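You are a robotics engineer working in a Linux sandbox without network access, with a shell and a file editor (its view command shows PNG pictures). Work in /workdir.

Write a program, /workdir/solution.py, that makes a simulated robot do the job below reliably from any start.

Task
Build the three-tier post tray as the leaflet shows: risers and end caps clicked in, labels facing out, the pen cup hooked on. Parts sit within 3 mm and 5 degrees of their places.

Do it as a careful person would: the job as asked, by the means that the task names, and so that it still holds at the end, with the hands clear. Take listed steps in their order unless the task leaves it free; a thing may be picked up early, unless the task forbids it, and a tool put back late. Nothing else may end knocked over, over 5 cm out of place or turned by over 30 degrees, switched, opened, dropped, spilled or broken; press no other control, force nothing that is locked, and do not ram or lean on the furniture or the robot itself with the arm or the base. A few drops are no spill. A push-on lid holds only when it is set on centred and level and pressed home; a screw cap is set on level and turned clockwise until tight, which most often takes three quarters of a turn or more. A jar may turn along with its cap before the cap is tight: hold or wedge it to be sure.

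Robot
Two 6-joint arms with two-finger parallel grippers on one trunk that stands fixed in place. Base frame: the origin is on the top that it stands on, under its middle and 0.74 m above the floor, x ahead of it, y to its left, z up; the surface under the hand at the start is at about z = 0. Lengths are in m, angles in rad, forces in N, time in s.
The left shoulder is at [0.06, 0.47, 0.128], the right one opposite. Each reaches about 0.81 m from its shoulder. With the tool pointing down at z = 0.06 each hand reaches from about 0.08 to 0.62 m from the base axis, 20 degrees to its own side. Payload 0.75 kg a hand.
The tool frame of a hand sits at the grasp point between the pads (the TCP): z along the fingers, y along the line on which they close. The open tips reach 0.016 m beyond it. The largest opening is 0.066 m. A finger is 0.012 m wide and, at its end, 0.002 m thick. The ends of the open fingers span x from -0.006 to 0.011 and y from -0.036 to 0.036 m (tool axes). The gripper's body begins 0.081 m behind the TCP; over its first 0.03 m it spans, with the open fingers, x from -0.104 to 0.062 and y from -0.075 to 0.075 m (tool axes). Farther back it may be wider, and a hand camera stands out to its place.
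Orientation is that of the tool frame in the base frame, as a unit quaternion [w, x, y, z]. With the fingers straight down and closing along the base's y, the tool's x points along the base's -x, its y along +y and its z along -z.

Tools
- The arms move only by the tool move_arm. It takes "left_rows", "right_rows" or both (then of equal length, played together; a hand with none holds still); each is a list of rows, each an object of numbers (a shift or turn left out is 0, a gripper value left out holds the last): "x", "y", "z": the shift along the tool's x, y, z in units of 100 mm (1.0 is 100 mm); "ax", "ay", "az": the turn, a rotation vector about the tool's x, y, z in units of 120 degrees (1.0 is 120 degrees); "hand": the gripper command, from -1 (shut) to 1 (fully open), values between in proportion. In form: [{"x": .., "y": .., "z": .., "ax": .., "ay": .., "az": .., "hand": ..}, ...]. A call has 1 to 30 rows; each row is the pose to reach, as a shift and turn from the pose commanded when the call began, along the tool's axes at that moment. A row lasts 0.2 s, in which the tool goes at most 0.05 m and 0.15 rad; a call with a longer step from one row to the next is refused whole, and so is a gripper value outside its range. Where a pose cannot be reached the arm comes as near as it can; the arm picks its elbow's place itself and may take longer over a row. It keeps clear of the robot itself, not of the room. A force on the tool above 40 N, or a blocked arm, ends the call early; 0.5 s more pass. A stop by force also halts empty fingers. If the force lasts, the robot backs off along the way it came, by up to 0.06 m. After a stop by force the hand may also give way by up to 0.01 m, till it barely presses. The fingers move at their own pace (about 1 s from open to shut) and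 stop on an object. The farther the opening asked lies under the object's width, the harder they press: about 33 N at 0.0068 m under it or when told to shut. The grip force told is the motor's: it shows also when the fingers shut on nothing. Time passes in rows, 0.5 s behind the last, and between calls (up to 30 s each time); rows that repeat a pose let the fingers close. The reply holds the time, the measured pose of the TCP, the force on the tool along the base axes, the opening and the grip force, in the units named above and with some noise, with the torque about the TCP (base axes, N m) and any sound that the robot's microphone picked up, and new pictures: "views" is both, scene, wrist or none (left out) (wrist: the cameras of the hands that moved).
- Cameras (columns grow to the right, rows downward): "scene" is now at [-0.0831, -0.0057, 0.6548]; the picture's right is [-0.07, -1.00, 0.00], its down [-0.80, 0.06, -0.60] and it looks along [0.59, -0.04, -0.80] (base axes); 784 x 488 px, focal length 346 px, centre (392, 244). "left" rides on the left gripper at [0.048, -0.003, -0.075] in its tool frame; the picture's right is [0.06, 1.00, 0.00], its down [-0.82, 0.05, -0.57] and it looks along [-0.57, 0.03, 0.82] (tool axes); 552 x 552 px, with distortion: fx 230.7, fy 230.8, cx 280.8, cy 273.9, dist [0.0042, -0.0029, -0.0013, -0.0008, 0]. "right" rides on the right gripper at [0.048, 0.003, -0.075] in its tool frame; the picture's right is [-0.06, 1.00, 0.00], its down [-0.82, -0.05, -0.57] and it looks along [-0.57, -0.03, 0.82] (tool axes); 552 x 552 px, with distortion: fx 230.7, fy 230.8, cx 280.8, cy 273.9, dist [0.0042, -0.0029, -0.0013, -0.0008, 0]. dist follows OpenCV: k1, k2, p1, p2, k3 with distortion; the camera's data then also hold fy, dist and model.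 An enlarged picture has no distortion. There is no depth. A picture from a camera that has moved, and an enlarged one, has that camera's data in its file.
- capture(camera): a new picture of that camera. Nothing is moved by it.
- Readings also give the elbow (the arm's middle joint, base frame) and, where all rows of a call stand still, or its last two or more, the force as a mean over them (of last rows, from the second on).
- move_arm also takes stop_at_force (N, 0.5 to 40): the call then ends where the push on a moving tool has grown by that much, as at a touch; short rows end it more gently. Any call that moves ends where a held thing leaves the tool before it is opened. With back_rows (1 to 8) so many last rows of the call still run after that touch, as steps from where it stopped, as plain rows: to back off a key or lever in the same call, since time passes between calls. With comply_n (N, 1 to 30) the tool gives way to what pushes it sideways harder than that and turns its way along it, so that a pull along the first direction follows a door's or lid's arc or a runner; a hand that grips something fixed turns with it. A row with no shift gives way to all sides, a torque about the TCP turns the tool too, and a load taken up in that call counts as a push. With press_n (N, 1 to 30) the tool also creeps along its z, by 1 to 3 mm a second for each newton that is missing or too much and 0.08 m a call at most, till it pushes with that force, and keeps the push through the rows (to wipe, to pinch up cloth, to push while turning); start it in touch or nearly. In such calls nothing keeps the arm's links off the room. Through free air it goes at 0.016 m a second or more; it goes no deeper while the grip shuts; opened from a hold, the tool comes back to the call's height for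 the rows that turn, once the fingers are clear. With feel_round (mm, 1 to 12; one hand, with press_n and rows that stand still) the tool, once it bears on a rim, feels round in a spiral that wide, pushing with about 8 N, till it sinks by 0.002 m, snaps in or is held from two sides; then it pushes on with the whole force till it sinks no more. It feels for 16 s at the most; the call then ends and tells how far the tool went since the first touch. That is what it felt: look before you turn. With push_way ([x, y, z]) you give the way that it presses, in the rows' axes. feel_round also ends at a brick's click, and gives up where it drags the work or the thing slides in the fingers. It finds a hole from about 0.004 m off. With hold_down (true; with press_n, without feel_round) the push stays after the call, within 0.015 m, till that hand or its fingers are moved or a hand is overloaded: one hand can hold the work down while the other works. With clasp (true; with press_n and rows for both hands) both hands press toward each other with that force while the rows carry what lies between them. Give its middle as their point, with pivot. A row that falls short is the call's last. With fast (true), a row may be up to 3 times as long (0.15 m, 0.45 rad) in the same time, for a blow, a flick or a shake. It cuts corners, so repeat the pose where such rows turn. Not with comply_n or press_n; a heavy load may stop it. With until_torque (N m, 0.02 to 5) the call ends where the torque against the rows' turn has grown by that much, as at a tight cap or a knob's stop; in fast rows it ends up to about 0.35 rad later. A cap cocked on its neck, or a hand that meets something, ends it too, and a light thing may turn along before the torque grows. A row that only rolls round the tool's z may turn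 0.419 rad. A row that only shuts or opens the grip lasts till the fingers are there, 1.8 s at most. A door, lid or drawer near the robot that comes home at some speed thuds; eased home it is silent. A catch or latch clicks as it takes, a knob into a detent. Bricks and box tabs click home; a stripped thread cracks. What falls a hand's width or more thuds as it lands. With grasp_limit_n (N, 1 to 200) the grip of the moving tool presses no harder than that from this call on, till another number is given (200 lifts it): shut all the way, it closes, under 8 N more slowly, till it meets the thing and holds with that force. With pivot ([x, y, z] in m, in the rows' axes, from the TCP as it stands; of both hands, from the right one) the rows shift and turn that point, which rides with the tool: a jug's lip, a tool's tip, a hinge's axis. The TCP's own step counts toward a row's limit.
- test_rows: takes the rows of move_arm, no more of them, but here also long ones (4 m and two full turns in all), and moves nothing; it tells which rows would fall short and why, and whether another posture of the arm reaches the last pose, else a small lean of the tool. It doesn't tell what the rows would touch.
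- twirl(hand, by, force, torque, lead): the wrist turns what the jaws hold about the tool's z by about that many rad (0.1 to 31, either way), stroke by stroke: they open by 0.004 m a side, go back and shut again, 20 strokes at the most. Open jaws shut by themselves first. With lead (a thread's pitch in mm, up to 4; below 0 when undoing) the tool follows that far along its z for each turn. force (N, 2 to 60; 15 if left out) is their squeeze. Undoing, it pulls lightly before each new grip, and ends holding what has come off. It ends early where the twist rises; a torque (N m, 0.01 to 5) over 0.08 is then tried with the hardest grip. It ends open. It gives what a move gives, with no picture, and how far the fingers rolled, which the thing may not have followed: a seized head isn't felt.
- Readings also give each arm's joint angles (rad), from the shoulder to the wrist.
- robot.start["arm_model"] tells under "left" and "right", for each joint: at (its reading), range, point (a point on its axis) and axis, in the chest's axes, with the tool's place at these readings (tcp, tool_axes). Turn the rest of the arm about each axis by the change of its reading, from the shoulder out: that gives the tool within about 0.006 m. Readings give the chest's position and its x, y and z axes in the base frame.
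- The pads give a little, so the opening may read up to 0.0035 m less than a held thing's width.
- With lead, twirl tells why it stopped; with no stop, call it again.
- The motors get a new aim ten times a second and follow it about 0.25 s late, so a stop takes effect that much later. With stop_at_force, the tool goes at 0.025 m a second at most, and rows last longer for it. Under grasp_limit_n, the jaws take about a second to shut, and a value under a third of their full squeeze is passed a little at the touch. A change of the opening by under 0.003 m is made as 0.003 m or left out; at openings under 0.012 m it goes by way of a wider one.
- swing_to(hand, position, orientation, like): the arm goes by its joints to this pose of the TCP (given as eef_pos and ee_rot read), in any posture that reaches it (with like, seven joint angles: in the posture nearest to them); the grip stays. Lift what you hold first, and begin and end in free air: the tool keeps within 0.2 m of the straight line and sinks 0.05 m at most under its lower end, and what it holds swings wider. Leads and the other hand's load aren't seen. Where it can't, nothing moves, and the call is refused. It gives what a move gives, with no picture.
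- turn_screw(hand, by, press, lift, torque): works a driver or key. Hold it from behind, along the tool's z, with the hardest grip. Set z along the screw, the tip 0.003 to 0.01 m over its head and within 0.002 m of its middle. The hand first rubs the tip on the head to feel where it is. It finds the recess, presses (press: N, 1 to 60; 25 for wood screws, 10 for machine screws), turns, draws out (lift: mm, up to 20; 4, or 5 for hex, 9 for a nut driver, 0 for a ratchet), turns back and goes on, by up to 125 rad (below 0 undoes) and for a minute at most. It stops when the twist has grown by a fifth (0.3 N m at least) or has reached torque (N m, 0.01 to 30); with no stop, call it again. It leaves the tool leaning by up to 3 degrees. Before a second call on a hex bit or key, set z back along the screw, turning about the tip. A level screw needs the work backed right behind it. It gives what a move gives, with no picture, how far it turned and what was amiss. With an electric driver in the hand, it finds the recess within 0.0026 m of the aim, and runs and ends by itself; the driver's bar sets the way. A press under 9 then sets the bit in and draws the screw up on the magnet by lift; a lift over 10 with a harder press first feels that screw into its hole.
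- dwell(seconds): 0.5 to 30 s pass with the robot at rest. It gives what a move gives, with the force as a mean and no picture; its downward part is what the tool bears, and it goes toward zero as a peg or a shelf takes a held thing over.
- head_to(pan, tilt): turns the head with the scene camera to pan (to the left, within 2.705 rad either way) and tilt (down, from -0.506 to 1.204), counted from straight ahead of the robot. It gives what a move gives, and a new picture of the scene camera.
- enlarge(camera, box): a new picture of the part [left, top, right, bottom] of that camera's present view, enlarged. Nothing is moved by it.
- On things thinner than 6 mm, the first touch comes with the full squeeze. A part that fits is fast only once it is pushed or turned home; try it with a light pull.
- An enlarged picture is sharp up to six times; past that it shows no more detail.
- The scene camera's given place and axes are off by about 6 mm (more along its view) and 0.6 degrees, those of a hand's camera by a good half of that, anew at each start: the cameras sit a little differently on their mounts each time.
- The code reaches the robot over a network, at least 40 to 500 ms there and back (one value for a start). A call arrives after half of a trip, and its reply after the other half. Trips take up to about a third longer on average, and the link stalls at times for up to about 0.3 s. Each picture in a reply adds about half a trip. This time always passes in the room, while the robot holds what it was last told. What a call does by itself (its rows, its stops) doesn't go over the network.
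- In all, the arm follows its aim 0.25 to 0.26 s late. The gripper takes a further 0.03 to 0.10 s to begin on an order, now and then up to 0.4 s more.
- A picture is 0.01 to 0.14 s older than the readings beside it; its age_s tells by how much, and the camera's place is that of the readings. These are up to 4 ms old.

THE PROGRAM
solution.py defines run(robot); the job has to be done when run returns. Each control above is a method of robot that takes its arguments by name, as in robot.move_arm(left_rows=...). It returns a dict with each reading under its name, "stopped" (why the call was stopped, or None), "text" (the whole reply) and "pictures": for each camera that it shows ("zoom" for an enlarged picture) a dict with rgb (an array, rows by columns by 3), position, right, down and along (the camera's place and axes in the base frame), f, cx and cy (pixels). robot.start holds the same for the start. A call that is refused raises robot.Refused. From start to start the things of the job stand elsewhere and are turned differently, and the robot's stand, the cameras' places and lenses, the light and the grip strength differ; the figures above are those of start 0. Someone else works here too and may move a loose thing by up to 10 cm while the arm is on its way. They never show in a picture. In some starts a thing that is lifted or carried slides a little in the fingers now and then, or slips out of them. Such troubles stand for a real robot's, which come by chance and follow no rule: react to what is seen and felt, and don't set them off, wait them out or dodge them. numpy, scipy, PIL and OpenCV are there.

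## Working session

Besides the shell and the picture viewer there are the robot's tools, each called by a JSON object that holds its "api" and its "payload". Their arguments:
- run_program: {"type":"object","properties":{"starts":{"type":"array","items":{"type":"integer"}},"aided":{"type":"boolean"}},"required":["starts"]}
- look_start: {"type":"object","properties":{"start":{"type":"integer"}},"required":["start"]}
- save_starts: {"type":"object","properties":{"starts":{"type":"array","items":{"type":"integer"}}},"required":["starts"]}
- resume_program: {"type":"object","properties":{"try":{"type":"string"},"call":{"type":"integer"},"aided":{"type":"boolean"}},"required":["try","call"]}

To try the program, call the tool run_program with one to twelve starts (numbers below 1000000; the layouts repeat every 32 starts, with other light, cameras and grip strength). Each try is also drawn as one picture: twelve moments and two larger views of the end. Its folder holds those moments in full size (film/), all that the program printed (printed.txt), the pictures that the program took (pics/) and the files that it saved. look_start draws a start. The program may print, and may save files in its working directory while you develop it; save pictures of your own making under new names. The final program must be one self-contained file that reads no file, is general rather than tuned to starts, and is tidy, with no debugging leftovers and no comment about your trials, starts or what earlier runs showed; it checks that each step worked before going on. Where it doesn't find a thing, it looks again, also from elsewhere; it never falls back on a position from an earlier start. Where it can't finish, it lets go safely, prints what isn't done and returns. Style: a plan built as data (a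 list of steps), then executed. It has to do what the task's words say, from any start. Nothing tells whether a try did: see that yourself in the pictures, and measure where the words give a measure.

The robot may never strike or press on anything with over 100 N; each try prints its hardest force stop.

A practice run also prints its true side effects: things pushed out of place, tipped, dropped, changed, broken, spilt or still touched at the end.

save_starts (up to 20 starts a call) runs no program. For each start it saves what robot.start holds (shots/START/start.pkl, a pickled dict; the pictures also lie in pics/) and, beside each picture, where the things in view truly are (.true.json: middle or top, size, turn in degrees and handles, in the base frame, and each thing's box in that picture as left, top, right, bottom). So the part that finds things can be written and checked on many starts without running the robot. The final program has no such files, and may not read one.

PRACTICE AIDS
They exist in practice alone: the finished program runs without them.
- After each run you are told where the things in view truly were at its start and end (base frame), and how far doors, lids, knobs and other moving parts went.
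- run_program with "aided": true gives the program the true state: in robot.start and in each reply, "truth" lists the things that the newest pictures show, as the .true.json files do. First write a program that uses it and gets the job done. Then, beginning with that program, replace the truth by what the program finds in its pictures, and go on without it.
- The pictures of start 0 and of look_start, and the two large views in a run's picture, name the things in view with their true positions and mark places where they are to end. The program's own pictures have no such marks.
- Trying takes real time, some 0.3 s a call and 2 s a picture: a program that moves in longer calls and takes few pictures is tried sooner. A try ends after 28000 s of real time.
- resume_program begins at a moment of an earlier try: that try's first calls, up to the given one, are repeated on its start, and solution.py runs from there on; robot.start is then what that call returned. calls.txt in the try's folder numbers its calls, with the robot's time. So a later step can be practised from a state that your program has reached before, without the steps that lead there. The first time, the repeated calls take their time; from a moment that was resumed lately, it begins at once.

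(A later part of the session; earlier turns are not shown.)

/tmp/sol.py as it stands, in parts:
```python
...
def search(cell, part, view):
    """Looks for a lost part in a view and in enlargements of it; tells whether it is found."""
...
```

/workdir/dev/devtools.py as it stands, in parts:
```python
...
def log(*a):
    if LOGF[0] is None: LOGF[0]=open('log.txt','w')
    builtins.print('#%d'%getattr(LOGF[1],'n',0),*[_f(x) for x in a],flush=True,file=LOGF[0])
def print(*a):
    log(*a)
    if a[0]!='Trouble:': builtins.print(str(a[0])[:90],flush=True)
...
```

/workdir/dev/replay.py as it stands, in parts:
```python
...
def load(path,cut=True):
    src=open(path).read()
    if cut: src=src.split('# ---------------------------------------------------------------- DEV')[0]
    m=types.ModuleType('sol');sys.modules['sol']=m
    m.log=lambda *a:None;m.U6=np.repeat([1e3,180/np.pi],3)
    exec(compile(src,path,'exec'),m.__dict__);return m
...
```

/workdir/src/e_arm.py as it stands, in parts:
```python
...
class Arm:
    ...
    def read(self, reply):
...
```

```bash
cd /workdir; awk '{n=substr($1,2)+0} n>=470 && n<=541' runs/015_start1/log.txt | cut -c1-200 | head -70; echo; awk '{n=substr($1,2)+0} n>=715 && n<=800' runs/015_start4/log.txt | cut -c1-170 | head -70
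```

```text
#473   lined [-0.7 0.9 17.1 -0.9 0.9 18.2 -0.9 0.4 18.7 -0.7 0.5 17.6]
#474   down [-0.8 0.8 17.2 -0.8 0.8 20.2 -0.8 0.7 20.7 -0.8 0.7 17.6] [-0.5 1.1 18.5]
#475   down [-0.8 0.6 17.4 -0.6 0.6 21.2 -0.6 1.1 21.3 -0.8 1.2 17.5] [-0.8 0.6 20.3]
#476   down [-0.7 0.6 17.6 -0.5 0.5 21.5 -0.5 1.0 21.2 -0.7 1.1 17.3] [0.7 3.8 11.5]
#478   held 0.3 402.5674 0.201 [[104.03, 0.25]] [-4.1 5.9 -9.6 10.7 -8.3 1.2]
#478   held 5 409.9276 0.2598 [[105.04, 0.26]] [-5.0 5.9 -17.8 10.8 -9.5 1.3]
#478   seat [-0.5 -1.9 28.4 1.5 -2.0 32.8 2.2 2.5 14.6 0.2 2.6 10.2]
#481   held 0.3 408.0085 0.2479 [[108.52, 0.25]] [-2.5 5.7 -9.6 10.5 -12.4 1.5]
#481   held 5 413.4946 0.28 [[109.18, 0.26]] [-2.9 5.7 -15.7 10.5 -13.0 1.6]
#481   seat [-0.9 -0.5 28.4 0.3 -0.5 28.9 0.9 1.9 11.8 -0.2 1.9 11.3]
#488   lined [0.5 0.0 13.0 0.6 0.0 12.7 0.6 0.2 12.2 0.5 0.2 12.4]
#489   down [0.2 -0.5 13.0 0.3 -0.5 14.6 0.3 -0.3 13.9 0.2 -0.3 12.3] [4.0 7.0 6.9]
#490   down [0.1 0.0 12.8 0.2 0.0 14.7 0.2 0.3 14.1 0.1 0.3 12.2] [-3.1 -7.2 13.5]
#491   down [0.2 -0.2 12.8 0.4 -0.2 14.6 0.4 0.1 14.0 0.2 0.1 12.3] [-2.3 -4.3 7.0]
#493   held 0.3 406.0808 0.27 [[114.67, 0.23]] [-1.9 5.6 -9.9 10.3 -14.0 1.7]
#493   held 5 408.6454 0.2779 [[114.68, 0.21]] [-2.6 5.6 -14.1 10.4 -14.1 1.7]
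#493   seat [2.3 -2.4 18.1 3.7 -2.5 20.9 3.8 0.4 14.4 2.4 0.4 11.6]
#498   held 0.3 405.8408 0.3015 [[117.87, 0.23]] [-1.3 5.4 -10.3 10.2 -15.0 1.8]
#498   held 5 407.916 0.305 [[117.56, 0.24]] [-1.1 5.4 -13.2 10.2 -15.0 1.8]
#498   seat [1.1 -1.2 17.2 1.4 -1.2 16.7 1.4 -0.6 12.8 1.1 -0.5 13.3]
#499   lined [0.9 -0.7 14.1 0.9 -0.7 14.7 0.9 -0.7 15.5 0.9 -0.7 15.0]
#500   down [0.8 -0.7 14.1 0.9 -0.7 15.3 0.9 -0.5 16.1 0.8 -0.5 14.9] [0.9 -2.5 12.1]
#501   down [0.7 -0.6 14.2 1.0 -0.6 16.3 1.0 -0.2 17.1 0.7 -0.2 15.0] [1.0 -2.0 17.8]
#502   down [0.9 -0.8 14.2 0.8 -0.8 16.1 0.8 -0.9 16.6 0.9 -0.9 14.8] [-0.2 2.5 6.1]
#504   held 0.3 412.8522 0.2689 [[120.5, 0.24]] [-0.2 5.3 -10.4 10.0 -16.8 1.9]
#504   held 5 413.3933 0.28 [[120.5, 0.24]] [0.7 5.3 -14.2 10.1 -17.0 2.0]
#504   seat [1.0 -2.9 18.7 2.3 -3.0 20.9 2.4 -0.3 14.9 1.1 -0.3 12.7]
#509   held 0.3 410.692 0.2661 [[122.92, 0.19]] [0.4 5.3 -10.4 9.9 -17.8 2.1]
#509   held 5 412.1343 0.264 [[122.08, 0.2]] [2.7 5.3 -12.4 9.9 -18.3 2.1]
#509   seat [1.8 -1.3 18.1 2.5 -1.3 17.7 2.5 0.2 14.0 1.8 0.2 14.4]
#516   lined [1.4 -0.0 15.8 1.5 -0.0 15.7 1.5 0.2 15.8 1.4 0.2 15.9]
#517   down [1.4 -0.1 15.9 1.5 -0.1 17.2 1.5 0.1 17.2 1.4 0.1 15.9] [-1.5 -11.3 19.7]
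#518   down [1.2 0.2 15.9 1.3 0.1 18.0 1.3 0.3 18.1 1.2 0.4 16.1] [-2.3 -10.6 20.9]
#519   down [1.4 -0.0 16.2 1.5 -0.0 18.2 1.5 0.2 18.0 1.4 0.2 16.0] [-2.6 -5.9 12.6]
#521   held 0.3 416.3376 0.2339 [[124.14, 0.18]] [0.8 5.2 -10.3 9.8 -18.8 2.1]
#521   held 5 417.2661 0.232 [[123.15, 0.19]] [2.9 5.2 -11.3 9.8 -19.2 2.2]
#521   seat [2.2 -1.5 17.9 3.0 -1.5 20.1 3.1 0.1 16.4 2.3 0.1 14.1]
#523 Trouble: the orange tray does not go in
#526   held 0.3 406.0327 0.2932 [[124.72, 0.24]] [1.1 5.1 -10.3 9.7 -19.3 2.2]
#526   held 5 405.1809 0.2836 [[123.67, 0.24]] [2.3 5.1 -5.0 9.7 -19.7 2.2]
#526   seat [-6.3 5.0 36.6 -8.9 4.9 38.5 -8.8 -0.1 35.7 -6.2 -0.1 33.9]
#531   held 0.3 418.5663 0.2263 [[126.87, 0.18]] [1.5 5.0 -9.9 9.6 -21.2 2.3]
#531   held 5 414.7202 0.255 [[126.95, 0.2]] [-1.8 5.0 -1.8 9.5 -21.5 2.3]
#531   seat [-7.1 2.5 30.0 -9.1 2.5 32.4 -8.9 -1.2 24.3 -7.0 -1.2 21.9]
#537    t=745 stopped in row 2 (right hand): the force on the tool passed its limit at 40 N (the readings are from after the stop); the commanded pose is now the measured one
#537 Trouble: the right arm stopped: stopped in row 2 (right hand): the force on the tool passed its limit at 40 N (the readings are from after the stop); the commanded pose is now the measured one
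#541   held 0.3 409.0475 0.2472 [[134.38, 0.08]] [1.9 5.0 -9.9 9.5 -22.4 2.4]
#541   held 5 408.61 0.2719 [[131.39, 0.08]] [-0.7 5.0 -1.9 9.5 -23.0 2.4]
#541   seat [4.3 -3.5 16.3 4.8 -3.7 10.0 4.9 -2.9 5.9 4.4 -2.8 12.2]
#541 Trouble: the blue tray is not where it was
#541 Trouble: no room for the hand where the orange tray is to lie
#541 Trouble: no room for the hand where the orange tray is to lie
#541 Trouble: no room for the hand where the orange tray is to lie
#541 Trouble: no room for the hand where the orange tray is to lie
#541 Trouble: no room for the hand where the orange tray is to lie
#541 Trouble: no room for the hand where the orange tray is to lie
#541 Trouble: no room for the hand where the orange tray is to lie
#541 #### step orange tray False
#541 Trouble: no room for the hand where the orange tray is to lie
#541 Trouble: no room for the hand where the orange tray is to lie
#541 Trouble: no room for the hand where the orange tray is to lie
#541 Trouble: no room for the hand where the orange tray is to lie
#541 Trouble: no room for the hand where the orange tray is to lie
#541 Trouble: no room for the hand where the orange tray is to lie
#541 Trouble: no room for the hand where the orange tray is to lie
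#541 Trouble: no room for the hand where the orange tray is to lie
#541 Trouble: no room for the hand where the orange tray is to lie
#541 Trouble: no room for the hand where the orange tray is to lie
#541 Not done: orange tray on the blue tray; red label on the orange tray; divider on the orange tray; divider on the orange tray; pen cup on the orange tray; end cap on the orange tray; end cap on th

#715   seated 87.9592 0.7799 [0.2 -0.4 0.3 -0.0 -0.4 0.4]
#715 #### step pen cup True
#716 == fit end cap 4 left [-9.9 0.0 20.4 0.0 145.6 0.0] 0.04 2.0313
#718   look 26.05 0.818 [22.1 -1.2 29.5 -0.0 -0.0 0.0]
#720   look 29.35 0.8355 [9.0 -0.8 15.8 0.0 0.3 -0.0]
#722   look 31.65 0.8267 [-1.5 -0.6 -0.2 0.0 0.5 -0.2]
#723   grip 0.0184 33.4
#725   held 0.3 31.6 0.7822 [] [-2.0 -0.0 -0.8 -0.0 2.0 0.0]
#725   held 5 31.6 0.8099 [] [-2.6 -0.0 -1.5 -0.0 5.0 0.0]
#728   held 0.3 31.6 0.7361 [[130.87, 0.57]] [-2.1 -0.1 -1.1 -0.1 2.8 0.1]
#728   held 5 31.6 0.723 [[130.87, 0.57]] [-2.5 -0.1 -1.6 -0.1 4.8 0.1]
#728   seat [3.8 5.1 21.1]
#731   held 0.3 31.6 0.7137 [[128.07, 0.57]] [-2.2 -0.1 -1.2 -0.1 3.1 0.1]
#731   held 5 31.6 0.707 [[128.42, 0.56]] [-2.3 -0.1 -1.4 -0.1 3.9 0.1]
#731   seat [0.6 0.9 17.7]
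#733   lined [0.9 -0.1 15.7]
#734   down [0.5 -0.5 11.3] [4.7 -8.2 6.4]
#735   down [1.4 -0.9 11.0] [1.3 -3.5 6.1]
#736   down [1.0 -0.9 11.0] [-0.8 1.3 4.7]
#737   held 0.3 28.6014 0.6373 [[130.57, 0.54]] [-2.2 -0.1 -1.1 -0.1 3.1 0.1]
#737   held 5 28.3372 0.6746 [[130.57, 0.54]] [-2.3 -0.1 -0.8 -0.1 2.6 0.1]
#737   seat [0.7 -0.5 11.0]
#740   held 0.3 31.6 0.737 [[128.4, 0.58]] [-2.2 -0.1 -1.2 -0.1 3.3 0.1]
#740   held 5 31.6 0.7295 [[128.4, 0.57]] [-2.4 -0.1 -1.4 -0.1 4.2 0.1]
#740   seat [-0.2 -0.5 17.0]
#741   lined [-0.4 -0.5 13.9]
#742   down [-0.7 -0.6 10.8] [4.6 -9.0 3.1]
#743   down [1.2 -1.4 11.0] [2.0 -4.2 9.3]
#744   down [1.1 -1.2 11.0] [-0.6 2.3 5.8]
#745   held 0.3 28.3146 0.6585 [[129.81, 0.55]] [-2.3 -0.1 -1.1 -0.1 3.3 0.1]
#745   held 5 28.3206 0.6611 [[129.81, 0.55]] [-2.4 -0.1 -0.8 -0.1 2.8 0.1]
#745   seat [0.7 -1.3 11.0]
#747   held 0.3 31.6 0.7343 [[129.44, 0.58]] [-2.3 -0.1 -1.2 -0.1 3.5 0.1]
#747   held 5 31.6 0.7241 [[128.44, 0.58]] [-2.4 -0.1 -1.4 -0.1 4.2 0.1]
#747   seat [-0.0 0.8 19.3]
#748   lined [-0.1 -0.3 14.1]
#749   down [-0.2 -0.5 10.9] [4.1 -8.9 3.1]
#750   down [0.1 -1.0 11.0] [2.2 -6.2 7.2]
#751   down [0.2 -1.1 11.0] [1.0 -3.0 6.0]
#752   held 0.3 28.0604 0.6699 [[130.51, 0.55]] [-2.3 -0.1 -1.1 -0.1 3.3 0.1]
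#752   held 5 28.0608 0.6844 [[130.51, 0.56]] [-2.3 -0.1 -0.4 -0.1 1.8 0.1]
#752   seat [0.1 -1.2 10.9]
#756   held 0.3 31.6 0.7519 [[130.7, 0.59]] [-2.3 -0.1 -1.2 -0.1 3.7 0.1]
#756   held 5 31.6 0.7554 [[129.71, 0.58]] [-2.6 -0.1 -1.6 -0.1 5.2 0.1]
#756   seat [2.4 2.5 16.9]
#757   lined [0.3 0.4 13.7]
#758   down [0.7 0.4 10.9] [1.7 -6.8 6.3]
#759   down [2.2 -0.2 11.1] [0.4 -0.9 4.9]
#760   down [1.9 -0.0 11.1] [0.6 0.6 6.7]
#761   held 0.3 28.6 0.6557 [[131.52, 0.55]] [-2.4 -0.1 -1.1 -0.1 3.6 0.1]
#761   held 5 28.6 0.6627 [[131.52, 0.54]] [-2.3 -0.1 -0.6 -0.1 2.3 0.1]
#761   seat [2.2 -0.0 11.1]
#763 Trouble: the end cap 4 does not go in
#765   held 0.3 31.6 0.7752 [[127.94, 0.61]] [-2.4 -0.1 -1.2 -0.1 3.9 0.1]
#765   held 5 31.6 0.7666 [[127.93, 0.61]] [-2.4 -0.1 -1.4 -0.1 4.4 0.1]
#765   seat [-0.1 0.9 22.9]
#767   held 0.3 31.6 0.7463 [[127.6, 0.58]] [-2.4 -0.1 -1.3 -0.1 4.0 0.1]
#767   held 5 31.6 0.7382 [[127.6, 0.59]] [-2.4 -0.1 -1.3 -0.1 4.2 0.1]
#767   seat [-0.6 0.2 19.1]
#770   lined [-0.9 0.1 13.6]
#771   down [-0.8 0.3 7.8] [0.9 -1.1 2.6]
#772   down [-1.1 0.3 3.5] [0.9 0.1 4.2]
#772   down [-1.1 0.3 3.5] [0.9 0.1 4.2]
#774   held 0.3 25.6 0.4711 [[121.7, 0.5]] [-2.5 -0.1 -1.1 -0.1 4.2 0.1]
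#774   held 5 30.9 0.4237 [[114.26, 0.5]] [3.1 -0.1 -6.2 -0.2 -1.0 0.1]
#774   seat [0.3 -0.4 1.1]
#774   down [0.3 -0.4 1.1] [0.1 2.3 4.0]
#775    t=1096 heard: snap
#775   pushed [-0.3 -0.3 -0.1] [4.5 -7.0 24.0]
#779   after [[36.35, 0.73]] [-0.1 0.1 0.2]
```

```bash
cd /workdir; python3 - <<'E'
import glob,re
for f in sorted(glob.glob('runs/015_*/log.txt')):
    L=open(f).read().split('\n')
    for i,l in enumerate(L):
        if re.search(r'== (lay|fit) \w+ tray',l):
            print(f[9:-8],l[:90])
            k=0
            for m in L[i+1:i+14]:
                if '==' in m: break
                if 'held' in m and k<4: print('       ',m[:110]);k+=1
E
```

```text
start0 #39 == lay black tray left [-0.8 -78.5 25.0 179.8 -0.0 9.0] 1.5625 [255.0 30.0 3.0 0.0 0.0
        #52   held 0.3 422.6111 0.5051 [] [5.1 -1.6 -0.2 -9.4 -1.7 -0.6]
        #52   held 5 422.2518 0.5035 [] [5.2 -1.6 0.1 -9.4 -1.8 -0.5]
        #53    t=62 stopped in row 29 (left hand): the held thing left the tool; the commanded pose is now the measure
        #53 Trouble: the left arm stopped: stopped in row 29 (left hand): the held thing left the tool; the commanded 
start1 #60 == lay black tray left [-0.0 78.5 27.0 0.0 180.0 0.0] 0.7959 [275.0 65.0 3.0 0.0 0.0 -
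        #70   held 0.3 701.9278 0.5794 [] [1.6 -5.5 0.7 -7.7 -0.7 -0.4]
        #70   held 5 701.5588 0.5786 [] [-0.5 -5.4 3.1 -7.7 -1.0 -0.5]
        #73   held 0.3 442.8297 0.4417 [] [0.1 -5.4 2.6 -7.3 -0.9 -0.3]
        #73   held 5 457.07 0.328 [] [3.4 -5.2 1.6 -7.1 -4.4 -0.5]
start1 #248 == fit blue tray left [-111.5 -0.0 27.0 -127.3 127.3 0.0] 0.023 1.2436
        #258   held 0.3 533.6038 0.4522 [] [0.7 -0.1 0.4 -1.2 -0.1 -0.1]
        #258   held 5 532.6279 0.4494 [] [0.7 -0.1 0.4 -1.3 -0.1 -0.1]
        #261   held 0.3 285.109 0.6199 [[146.83, 0.33]] [0.6 -0.2 0.1 -1.2 0.0 -0.1]
        #261   held 5 285.0807 0.6182 [[147.83, 0.33]] [0.6 -0.1 0.1 -1.2 0.1 -0.1]
start1 #448 == fit orange tray right [-0.8 -78.5 25.0 0.0 174.3 0.0] 0.023 2.131
        #458   held 0.3 659.3519 0.1025 [] [-1.4 0.0 0.2 -0.0 0.0 0.0]
        #458   held 5 667.1139 0.1587 [] [-5.3 6.4 -11.7 12.1 3.5 0.3]
        #461   held 0.3 390.3725 0.2436 [[96.95, 0.25]] [-6.6 6.0 -8.4 11.2 -1.4 0.7]
        #461   held 5 392.832 0.2522 [[95.55, 0.25]] [-4.2 6.3 -15.1 11.9 -3.5 0.9]
start12 #42 == lay black tray left [-0.0 78.5 27.0 0.0 180.0 0.0] 0.8544 [265.0 40.0 3.0 0.0 0.0 -
        #52   held 0.3 641.451 0.6113 [] [-0.4 -4.1 -0.1 -9.4 -0.2 -1.1]
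        #52   held 5 641.4176 0.6123 [] [-0.7 -4.5 1.5 -9.2 -0.6 -0.9]
        #55   held 0.3 449.2081 0.4134 [] [-0.7 -4.3 0.6 -9.5 0.1 -1.1]
        #55   held 5 447.0156 0.3994 [] [-2.1 -4.3 4.1 -9.5 -1.2 -1.1]
start12 #231 == fit blue tray left [-111.5 -0.0 27.0 -127.3 127.3 0.0] 0.023 1.2583
        #241   held 0.3 548.6153 0.3093 [] [2.4 0.2 2.5 -1.4 -3.5 0.5]
        #241   held 5 551.8164 0.3114 [] [4.7 -0.1 2.9 -1.8 -5.3 0.2]
        #244   held 0.3 301.2968 0.5521 [[123.43, 0.33]] [0.3 0.0 1.2 -1.8 -0.7 0.1]
        #244   held 5 300.4647 0.5608 [[123.43, 0.33]] [0.1 0.0 0.8 -1.8 -0.3 0.1]
start14 #39 == lay black tray right [0.0 -78.5 25.0 -180.0 0.0 0.0] 1.2519 [260.0 10.0 3.0 0.0 0.0
        #49   held 0.3 397.0559 0.3618 [] [1.0 -1.4 1.5 -7.4 -0.3 -0.1]
        #49   held 5 396.2189 0.4255 [] [-0.4 -1.9 0.4 -8.5 -0.8 0.1]
        #52   held 0.3 386.0325 0.3419 [] [1.2 -1.3 1.0 -7.7 -0.4 -0.1]
        #52   held 5 383.3112 0.3387 [] [-3.1 -1.2 2.7 -7.6 -0.6 -0.2]
start14 #210 == fit blue tray left [-111.5 0.4 27.0 124.3 -124.3 6.2] 0.023 1.4168
        #220   held 0.3 667.0021 0.4042 [] [0.5 0.0 0.4 -1.5 0.1 -0.2]
        #220   held 5 672.6006 0.2362 [] [6.7 0.2 3.7 -1.9 -6.2 0.1]
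        #223   held 0.3 295.4168 0.6256 [[55.0, 0.34]] [0.5 -0.0 0.5 -1.6 0.2 -0.2]
        #223   held 5 294.3987 0.6264 [[55.0, 0.34]] [0.5 -0.0 0.6 -1.6 0.2 -0.2]
start14 #472 == fit orange tray right [-0.0 -78.5 25.0 0.0 180.0 0.0] 0.023 1.3441
        #489   held 0.3 715.105 0.1919 [] [-0.2 1.0 14.1 7.2 -0.8 -0.1]
        #489   held 5 681.4044 0.2292 [] [-2.8 -0.1 22.3 7.2 1.4 3.1]
        #490    t=709 stopped in row 3 (right hand): the held thing left the tool; the commanded pose is now the measu
        #490 Trouble: the right arm stopped: stopped in row 3 (right hand): the held thing left the tool; the commande
start14 #496 == fit orange tray right [-0.0 -78.5 25.0 0.0 180.0 0.0] 0.023 1.3711
        #507   held 0.3 650.1782 0.4534 [] [-0.3 -0.1 -3.2 0.5 0.3 -0.0]
        #507   held 5 650.1597 0.4538 [] [-0.3 -0.1 -3.2 0.5 0.3 -0.0]
        #510   held 0.3 347.5388 0.5474 [[75.36, 0.3]] [-0.1 -0.1 -3.9 0.8 0.7 -0.0]
        #510   held 5 347.7262 0.5475 [[75.36, 0.3]] [-0.1 -0.1 -4.0 0.7 0.8 -0.0]
start15 #39 == lay black tray left [-0.8 78.5 26.9 0.0 168.5 0.0] 1.1161 [255.0 30.0 3.0 0.0 0.0 -
        #51   held 0.3 663.6058 0.6473 [] [0.5 -2.9 0.0 -9.1 -0.7 -0.2]
        #51   held 5 663.035 0.6466 [] [0.5 -2.6 0.3 -9.1 -0.8 -0.1]
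        #54   held 0.3 440.0994 0.4487 [] [0.2 -2.4 0.6 -9.2 -0.6 0.2]
        #54   held 5 438.8715 0.452 [] [0.1 -2.3 1.1 -9.2 -0.7 0.2]
start15 #205 == fit blue tray left [-0.0 78.5 27.0 0.0 180.0 0.0] 0.023 0.7196
        #215   held 0.3 580.8396 0.5643 [] [-0.1 0.1 0.8 -0.8 -0.1 -0.2]
        #215   held 5 581.5025 0.5657 [] [0.0 0.1 0.8 -0.8 -0.1 -0.2]
        #218   held 0.3 349.5058 0.5881 [[129.46, 0.36]] [-0.4 0.1 0.8 -0.9 0.0 -0.0]
        #218   held 5 347.7329 0.5864 [[129.46, 0.36]] [-0.3 0.1 1.0 -0.9 0.0 -0.0]
start15 #427 == fit orange tray right [111.5 -1.2 26.8 -118.0 118.0 17.8] 0.023 1.698
        #439   held 0.3 392.349 0.4282 [] [1.3 0.1 -0.0 1.5 0.1 -0.3]
        #439   held 5 391.8864 0.4294 [] [1.3 0.1 -0.0 1.5 0.1 -0.3]
        #443   held 0.3 478.2074 0.518 [[115.81, 0.3]] [1.2 0.1 -0.2 1.6 0.1 -0.2]
        #443   held 5 479.5146 0.5162 [[115.81, 0.3]] [1.2 0.1 -0.2 1.6 0.1 -0.2]
start16 #63 == lay black tray right [0.0 -78.5 25.0 -180.0 0.0 0.0] 1.264 [265.0 10.0 3.0 0.0 0.0 
        #75   held 0.3 356.6123 0.2811 [] [1.3 -1.3 0.5 -1.4 -0.5 -0.3]
        #75   held 5 389.8411 0.2851 [] [2.0 -0.4 8.7 -4.0 1.5 -1.2]
        #76    t=123 stopped in row 10 (right hand): the held thing left the tool; the commanded pose is now the measu
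        #76 Trouble: the right arm stopped: stopped in row 10 (right hand): the held thing left the tool; the commande
start16 #83 == lay black tray left [-0.0 78.5 27.0 0.0 180.0 0.0] 0.8147 [265.0 10.0 3.0 0.0 0.0 -
        #98   held 0.3 337.7265 0.6508 [] [3.8 -4.7 3.5 -1.4 -0.2 -0.9]
        #98   held 5 337.6881 0.6516 [] [3.8 -4.7 3.5 -1.4 -0.2 -0.9]
        #101   held 0.3 284.6215 0.5616 [] [4.1 -4.8 3.2 -1.9 -0.2 -1.1]
        #101   held 5 280.8398 0.5473 [] [4.4 -4.8 3.3 -1.9 -0.2 -1.1]
start18 #42 == lay black tray left [-0.8 -78.5 25.0 0.0 174.3 0.0] 1.481 [255.0 20.0 3.0 0.0 0.0 -
        #53   held 0.3 387.3548 0.5956 [] [0.8 4.6 -2.3 7.2 1.1 -0.2]
        #53   held 5 388.3463 0.5968 [] [0.9 4.6 -1.8 7.2 0.9 -0.2]
        #56   held 0.3 271.5702 0.0569 [] [1.3 4.6 -1.9 7.2 0.7 -0.2]
        #56   held 5 273.5823 0.08 [] [1.0 4.6 -2.0 7.2 0.8 -0.2]
start18 #217 == fit blue tray left [-111.5 -0.0 27.0 -127.3 127.3 0.0] 0.023 1.2484
        #228   held 0.3 593.2495 0.5033 [] [0.3 -0.0 -0.0 -1.4 0.2 0.0]
        #228   held 5 624.9524 0.2748 [] [3.5 1.6 5.0 -0.7 -6.0 2.0]
        #231   held 0.3 299.3282 0.577 [[107.19, 0.35]] [0.2 -0.1 0.0 -1.5 0.3 0.1]
        #231   held 5 299.3572 0.5785 [[108.19, 0.35]] [0.2 -0.1 0.1 -1.5 0.3 0.1]
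start18 #419 == fit orange tray right [-2.4 -78.5 24.6 0.0 162.8 0.0] 0.023 2.2672
        #431   held 0.3 638.2741 0.5123 [] [-1.2 0.1 -0.2 1.1 -0.1 0.1]
        #431   held 5 629.4639 0.1952 [] [-4.5 7.1 -12.1 9.4 -6.6 -7.5]
        #434   held 0.3 346.1245 0.6126 [[84.94, 0.27]] [-1.4 0.1 0.1 1.2 -0.2 0.1]
        #434   held 5 345.822 0.6192 [[84.76, 0.27]] [-1.5 0.1 1.0 1.2 -0.3 0.1]
start2 #39 == lay black tray left [-0.0 78.5 27.0 0.0 180.0 0.0] 0.8256 [260.0 10.0 3.0 0.0 0.0 -
        #49   held 0.3 387.6373 0.5246 [] [0.6 -2.6 -2.4 -4.8 -0.6 -0.1]
        #49   held 5 384.8819 0.5268 [] [0.5 -2.5 -2.3 -4.9 -0.6 -0.2]
        #52   held 0.3 292.5491 0.3984 [] [-0.5 -2.6 -3.7 -5.1 1.8 -0.1]
        #52   held 5 288.9502 0.4072 [] [-1.0 -2.7 -4.8 -5.1 2.2 -0.1]
start2 #213 == fit blue tray left [-0.0 78.5 27.0 0.0 180.0 0.0] 0.023 0.7535
        #223   held 0.3 532.6096 0.5757 [] [0.4 0.1 -0.8 -0.6 -0.3 0.0]
        #223   held 5 532.2176 0.5755 [] [0.4 0.1 -0.8 -0.6 -0.3 0.0]
        #226   held 0.3 285.2749 0.6784 [[73.43, 0.45]] [2.0 0.1 -2.2 -0.8 0.3 0.1]
        #226   held 5 284.3842 0.6765 [[73.43, 0.45]] [2.3 0.1 -2.7 -0.7 0.4 0.1]
start2 #406 == fit orange tray right [0.8 -78.5 25.0 -179.8 0.0 9.0] 0.023 1.4549
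        #416   held 0.3 356.5444 0.4709 [] [0.1 -0.6 -2.6 -0.9 -0.5 -0.0]
        #416   held 5 376.5615 0.2456 [] [15.1 -0.9 2.1 -1.8 -6.1 -0.6]
        #420   held 0.3 342.6125 0.5757 [[78.62, 0.24]] [0.1 -0.5 -2.8 -1.0 -0.4 -0.0]
        #420   held 5 344.0652 0.5745 [[79.08, 0.24]] [0.1 -0.5 -2.8 -1.0 -0.4 -0.0]
start3 #39 == lay black tray right [0.0 -78.5 25.0 -180.0 0.0 0.0] 1.2454 [255.0 10.0 3.0 0.0 0.0
        #50   held 0.3 395.9099 0.4392 [] [-0.1 -1.8 -0.1 -8.4 -1.3 -0.0]
        #50   held 5 400.0032 0.4093 [] [1.5 -3.6 5.0 -7.2 -1.8 -0.7]
        #53   held 0.3 392.3762 0.3094 [] [0.2 -1.9 -0.3 -8.6 -1.8 -0.0]
        #53   held 5 393.7767 0.2974 [] [-3.6 -2.0 2.9 -8.6 -1.0 0.0]
start3 #230 == fit blue tray left [-111.5 0.4 27.0 124.3 -124.3 6.2] 0.023 1.4182
        #240   held 0.3 598.0972 0.4602 [] [-0.5 0.6 -1.6 -1.4 0.1 0.2]
        #240   held 5 618.1743 0.2604 [] [4.9 1.8 3.8 -0.5 -6.9 2.0]
        #243   held 0.3 296.886 0.6053 [[92.93, 0.39]] [-0.6 0.5 -1.6 -1.4 0.1 0.3]
        #243   held 5 300.9993 0.6006 [[95.93, 0.38]] [-0.6 0.5 -1.5 -1.4 0.1 0.3]
start3 #433 == fit orange tray right [-0.0 -78.5 25.0 0.0 180.0 0.0] 0.023 1.2527
        #444   held 0.3 494.1968 0.5391 [] [-0.1 0.4 -0.3 1.2 -0.0 0.2]
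        #444   held 5 579.3626 0.2694 [] [3.1 4.4 -19.0 10.4 -2.7 0.2]
        #447   held 0.3 365.5795 0.5793 [[111.43, 0.3]] [0.1 0.1 0.4 1.0 0.3 0.1]
        #447   held 5 366.1439 0.6117 [[113.43, 0.34]] [-0.5 0.1 6.6 1.3 0.2 0.1]
start4 #39 == lay black tray left [-0.0 78.5 27.0 0.0 180.0 0.0] 0.7608 [265.0 50.0 3.0 0.0 0.0 -
start4 #47 == lay black tray left [-0.0 78.5 27.0 0.0 180.0 0.0] 0.7736 [265.0 50.0 3.0 0.0 0.0 -
        #57   held 0.3 429.496 0.6072 [] [1.8 -1.9 -0.7 -8.4 -1.4 -0.0]
        #57   held 5 427.1677 0.6543 [] [1.6 -1.9 0.2 -8.7 -1.5 -0.0]
        #60   held 0.3 450.4188 0.4877 [] [1.8 -2.0 0.7 -9.0 -1.8 -0.1]
        #60   held 5 451.5039 0.4926 [] [1.7 -2.0 1.3 -9.0 -1.9 -0.1]
start4 #237 == fit blue tray left [-111.5 -0.0 27.0 -127.3 127.3 0.0] 0.023 1.2264
        #248   held 0.3 520.287 0.4938 [] [1.0 0.0 0.1 -1.2 0.3 -0.0]
        #248   held 5 554.2778 0.2632 [] [4.4 1.3 4.1 -0.7 -5.3 1.8]
        #251   held 0.3 309.0101 0.6562 [[112.01, 0.4]] [1.0 -0.0 0.1 -1.4 0.4 0.1]
        #251   held 5 309.0043 0.6562 [[112.01, 0.4]] [1.0 -0.0 0.2 -1.4 0.4 0.1]
start4 #488 == fit orange tray right [0.0 -78.5 25.0 -180.0 0.0 0.0] 0.023 1.5113
        #498   held 0.3 366.4794 0.3167 [] [-0.4 0.1 10.0 2.7 -0.3 0.0]
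        #498   held 5 395.5347 0.2696 [] [0.8 1.2 19.4 5.9 -2.0 -1.2]
        #501   held 0.3 317.0218 0.4138 [[126.67, 0.28]] [-0.4 -0.2 8.4 2.0 0.3 0.1]
        #501   held 5 316.9913 0.4664 [[123.67, 0.29]] [-0.1 0.0 0.6 2.0 0.0 0.1]
start6 #39 == lay black tray left [-0.0 78.5 27.0 0.0 180.0 0.0] 0.9492 [265.0 45.0 3.0 0.0 0.0 -
        #49   held 0.3 319.923 0.2389 [] [2.4 -2.9 1.4 -4.7 -0.5 -0.6]
        #49   held 5 282.1265 0.2783 [] [2.1 -2.8 2.4 -4.8 -0.9 -0.6]
        #52   held 0.3 403.3564 0.5415 [] [1.2 -3.0 1.3 -4.8 -0.2 -0.6]
        #52   held 5 418.6998 0.3758 [] [9.7 -3.0 0.4 -4.9 -1.4 -0.7]
start6 #219 == fit blue tray left [-111.5 -0.0 27.0 -127.3 127.3 0.0] 0.023 1.2691
        #229   held 0.3 571.1793 0.1915 [] [1.1 1.0 3.0 -0.7 -4.5 1.5]
        #229   held 5 575.3932 0.2705 [] [3.3 1.6 3.5 -0.5 -6.6 2.2]
        #232   held 0.3 323.3689 0.2148 [[130.39, 0.43]] [2.7 1.7 3.9 -0.7 -6.3 2.1]
        #232   held 5 321.2574 0.4062 [[151.73, 0.43]] [-2.8 1.7 -1.4 -0.6 1.1 2.0]
start6 #373 == fit blue tray left [-0.0 78.5 27.0 0.0 180.0 0.0] 0.023 0.6867
        #383   held 0.3 390.6351 0.689 [] [-1.4 0.2 0.9 -0.9 -0.5 -0.0]
        #383   held 5 390.8447 0.6879 [] [-1.4 0.2 0.9 -0.9 -0.5 -0.0]
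        #386   held 0.3 358.6762 0.7032 [[136.99, 0.46]] [-1.3 0.2 0.9 -1.0 -0.5 -0.1]
        #386   held 5 359.6901 0.7034 [[136.99, 0.46]] [-1.4 0.2 1.0 -1.0 -0.6 -0.1]
start6 #702 == fit orange tray right [0.8 -78.5 25.0 -179.8 0.0 9.0] 0.023 1.5551
start6 #720 == fit orange tray right [0.8 -78.5 25.0 -179.8 0.0 9.0] 0.023 1.5573
start6 #738 == fit orange tray right [0.8 -78.5 25.0 -179.8 0.0 9.0] 0.023 1.559
start6 #756 == fit orange tray right [0.8 -78.5 25.0 -179.8 0.0 9.0] 0.023 1.5566
start6 #774 == fit orange tray right [0.8 -78.5 25.0 -179.8 0.0 9.0] 0.023 1.5576
start6 #792 == fit orange tray right [0.8 -78.5 25.0 -179.8 0.0 9.0] 0.023 1.5562
start6 #810 == fit orange tray right [0.8 -78.5 25.0 -179.8 0.0 9.0] 0.023 1.5553
start6 #828 == fit orange tray right [0.8 -78.5 25.0 -179.8 0.0 9.0] 0.023 1.5564
start6 #846 == fit orange tray right [0.8 -78.5 25.0 -179.8 0.0 9.0] 0.023 1.5576
start6 #864 == fit orange tray right [0.8 -78.5 25.0 -179.8 0.0 9.0] 0.023 1.5587
start9 #59 == lay black tray left [-0.0 78.5 27.0 0.0 180.0 0.0] 0.9759 [265.0 40.0 3.0 0.0 0.0 -
        #71   held 0.3 751.53 0.5859 [] [3.1 -4.7 -3.5 -7.5 -0.7 -0.2]
        #71   held 5 752.0955 0.5842 [] [3.2 -4.7 -3.4 -7.6 -0.7 -0.2]
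        #74   held 0.3 448.7195 0.4064 [] [2.5 -4.8 -3.4 -7.5 -0.3 -0.2]
        #74   held 5 459.9623 0.3311 [] [7.2 -4.9 -0.2 -7.4 -4.3 -0.4]
start9 #414 == fit blue tray left [-0.4 78.5 27.0 0.0 174.3 0.0] 0.023 0.8194
start9 #425 == fit blue tray left [-0.8 78.5 26.9 0.0 168.5 0.0] 0.023 1.0281
start9 #435 == fit blue tray left [-0.8 78.5 26.9 0.0 168.5 0.0] 0.023 0.9893
        #446   held 0.3 554.9578 0.0424 [] [0.7 -0.0 -0.5 0.0 0.1 0.0]
        #446   held 5 551.9924 0.0416 [] [0.7 -0.0 -0.5 0.0 0.1 0.0]
        #450   held 0.3 369.94 0.1887 [[154.35, 0.21]] [3.2 0.0 -5.4 -3.6 -3.2 0.6]
        #450   held 5 358.9311 0.2462 [[138.33, 0.23]] [25.9 0.5 3.8 0.4 2.4 -0.4]
start9 #807 == fit orange tray right [0.8 -78.5 25.0 -179.8 0.0 9.0] 0.023 1.8242
```

```bash
cd /workdir; python3 - <<'E'
import glob,re,pickle,numpy as np
for f in sorted(glob.glob('runs/015_*/log.txt')):
    L=open(f).read().split('\n');C=pickle.load(open(f[:-3]+'pkl','rb'))
    for i,l in enumerate(L):
        m=re.search(r'== (lay|fit) (\w+) tray (\w+)',l)
        if m:
            side=m[3];g=None;hs=[]
            for x in L[i+1:i+30]:
                if '==' in x or 'Trouble' in x: break
                if ' grip' in x: g=int(x.split()[0][1:])
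            if g:
                out=[(round(C[k][2][side+'_force'][2],1)) for k in range(g-1,g+8) if k<len(C) and C[k][0]=='move_arm']
                op=[C[k][2][side+'_opening'] for k in range(g-1,g+8) if k<len(C) and C[k][0]=='move_arm']
                print(f[9:-8],m[2],side,out,op,C[g-1][2][side+'_grip_force'])
E
```

```text
start0 black left [0.2, -10.7, 2.0, -3.5, -4.8, 4.1] [0.0032, 0.0046, 0.0, 0.0101, 0.0101, 0.0661] 32.8
start1 black left [2.0, -12.0, -4.3, -6.7, -4.0] [0.0033, 0.0048, 0.005, 0.005, 0.005] 33.1
start1 blue left [3.2, -6.2, 0.6, 0.1] [0.003, 0.003, 0.003, 0.003] 32.4
start1 orange right [0.8, -5.8, 0.5, 2.4, 1.5] [0.003, 0.003, 0.003, 0.003, 0.003] 32.4
start12 black left [1.9, -9.8, -5.0, -5.7, 1.5] [0.0034, 0.0047, 0.005, 0.005, 0.005] 25.3
start12 blue left [2.7, -3.9, -0.7, -3.4, -2.9] [0.0031, 0.0031, 0.0031, 0.0031, 0.0031] 25.6
start14 black right [3.8, -10.2, -1.6, -8.8, -2.5] [0.0032, 0.0048, 0.0064, 0.0066, 0.006] 32.9
start14 blue left [3.3, -5.6, -2.5, 0.4] [0.003, 0.003, 0.003, 0.003] 32.4
start14 orange right [3.6, -4.9, 2.9, 0.6, -2.8, 3.4] [0.003, 0.0032, 0.0, 0.01, 0.01, 0.066] 32.9
start14 orange right [3.7, -6.6, 2.0, 1.3] [0.003, 0.003, 0.003, 0.003] 33.0
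start15 black left [2.4, -9.8, -4.4, -6.2, 0.4] [0.0033, 0.0048, 0.0052, 0.0052, 0.0048] 27.5
start15 blue left [3.0, -4.7, 1.1, -1.1, -1.7] [0.003, 0.003, 0.003, 0.003, 0.003] 26.9
start15 orange right [3.0, -5.4, -0.1, -0.3, 1.0] [0.003, 0.003, 0.003, 0.003, 0.003] 27.4
start16 black right [0.6, -10.4, 2.6, -0.6, -5.8, 3.8] [0.0033, 0.0047, 0.0, 0.01, 0.01, 0.066] 32.9
start16 black left [27.9, -8.4, -8.4, -8.5, -8.3] [0.0035, 0.0036, 0.0039, 0.0039, 0.0042] 32.8
start18 black left [0.4, -10.2, -5.2, 6.4, -3.0] [0.0034, 0.0046, 0.0076, 0.0044, 0.0042] 25.1
start18 blue left [0.8, -6.7, -3.1, 1.1, -3.5] [0.0032, 0.0032, 0.0032, 0.0032, 0.0032] 25.0
start18 orange right [0.2, -5.5, 1.8, 1.5, 0.4] [0.0032, 0.0032, 0.0032, 0.0032, 0.0032] 24.6
start2 black left [2.4, -9.5, -8.7, -3.9, 1.9] [0.0032, 0.0046, 0.0049, 0.0049, 0.0046] 23.9
start2 blue left [3.2, -5.3, 0.6, 0.3] [0.0031, 0.0031, 0.0031, 0.0031] 24.1
start2 orange right [2.6, -5.4, 0.6, -1.0, 1.3] [0.0031, 0.0031, 0.0031, 0.0031, 0.0031] 23.9
start3 black right [-0.1, -10.7, -2.6, -9.3, -3.6] [0.0032, 0.0046, 0.0065, 0.0062, 0.0055] 32.8
start3 blue left [2.0, -6.3, -4.0, 0.8, -4.4] [0.003, 0.003, 0.003, 0.003, 0.003] 33.4
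start3 orange right [2.8, -5.5, 2.4, 1.2, -0.5] [0.003, 0.003, 0.003, 0.003, 0.003] 32.8
start4 black left [5.2, -10.9, -8.5, -4.3, 0.7] [0.0032, 0.0046, 0.0047, 0.0047, 0.0047] 33.1
start4 blue left [0.1, -6.4, -3.4, 0.6] [0.003, 0.003, 0.003, 0.003] 32.8
start4 orange right [1.4, -6.6, -8.1, 0.3, 3.1] [0.003, 0.003, 0.003, 0.003, 0.003] 33.4
start6 black left [1.5, -10.2, -4.5, -9.6, -4.5] [0.0031, 0.0047, 0.0047, 0.0047, 0.0047] 32.8
start6 blue left [2.0, -5.5, 1.5, -4.1] [0.0031, 0.0031, 0.0031, 0.0031] 33.0
start6 blue left [1.4, -5.0, -1.0, -0.1] [0.0031, 0.0031, 0.0031, 0.0031] 33.1
start6 orange right [-0.7, -2.3, -3.6, 4.0, -1.6, 2.9, 1.9] [0.0, 0.0101, 0.0101, 0.0659, 0.023, 0.023, 0.023] 26.0
start6 orange right [1.0, 1.6, -3.8, 4.4, -1.2, 2.1, 1.7] [0.0, 0.0101, 0.0101, 0.0655, 0.0234, 0.0234, 0.0234] 24.0
start6 orange right [2.6, 1.6, -2.2, 3.9, -1.8, 2.2, 2.3] [0.0, 0.0101, 0.0101, 0.0659, 0.0226, 0.0226, 0.0226] 23.2
start6 orange right [2.4, 2.1, -3.6, 4.4, -1.7, 1.5, 2.0] [0.0, 0.0101, 0.0101, 0.0659, 0.0234, 0.0234, 0.0234] 25.7
start6 orange right [1.4, 0.8, -4.6, 4.1, -2.5, 3.1, 3.0] [0.0, 0.0101, 0.0101, 0.0655, 0.0226, 0.0226, 0.0226] 26.1
start6 orange right [0.3, -0.1, -4.2, 4.1, -1.3, 2.8, 2.2] [0.0, 0.0101, 0.0101, 0.0659, 0.0234, 0.0234, 0.0234] 25.8
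start6 orange right [2.0, -0.3, -3.7, 4.0, -1.7, 2.6, 2.1] [0.0, 0.0101, 0.0101, 0.0659, 0.0226, 0.0226, 0.0226] 23.1
start6 orange right [-0.2, -0.2, -4.0, 4.7, -1.5, 2.5, 2.1] [0.0, 0.0101, 0.0101, 0.0659, 0.0234, 0.0234, 0.0234] 25.4
start6 orange right [0.7, 0.0, -3.8, 3.6, -1.0, 1.9, 2.6] [0.0, 0.0101, 0.0101, 0.0655, 0.0234, 0.0234, 0.0234] 23.2
start6 orange right [1.0, 2.5, 4.9] [0.0, 0.0, 0.0659] 23.3
start9 black left [-0.2, -11.2, -3.9, -4.4, -4.1] [0.0033, 0.0048, 0.0048, 0.0048, 0.0051] 28.1
start9 blue left [2.3, -6.7, -6.0, 1.6, 0.5] [0.003, 0.003, 0.003, 0.003, 0.003] 28.0
start9 orange right [-3.0, -2.6, -2.9, -2.4, -2.8, -2.3, -3.0, -2.2, -3.1] [0.0, 0.0099, 0.0201, 0.03, 0.0399, 0.0501, 0.06, 0.066, 0.066] 20.5
```

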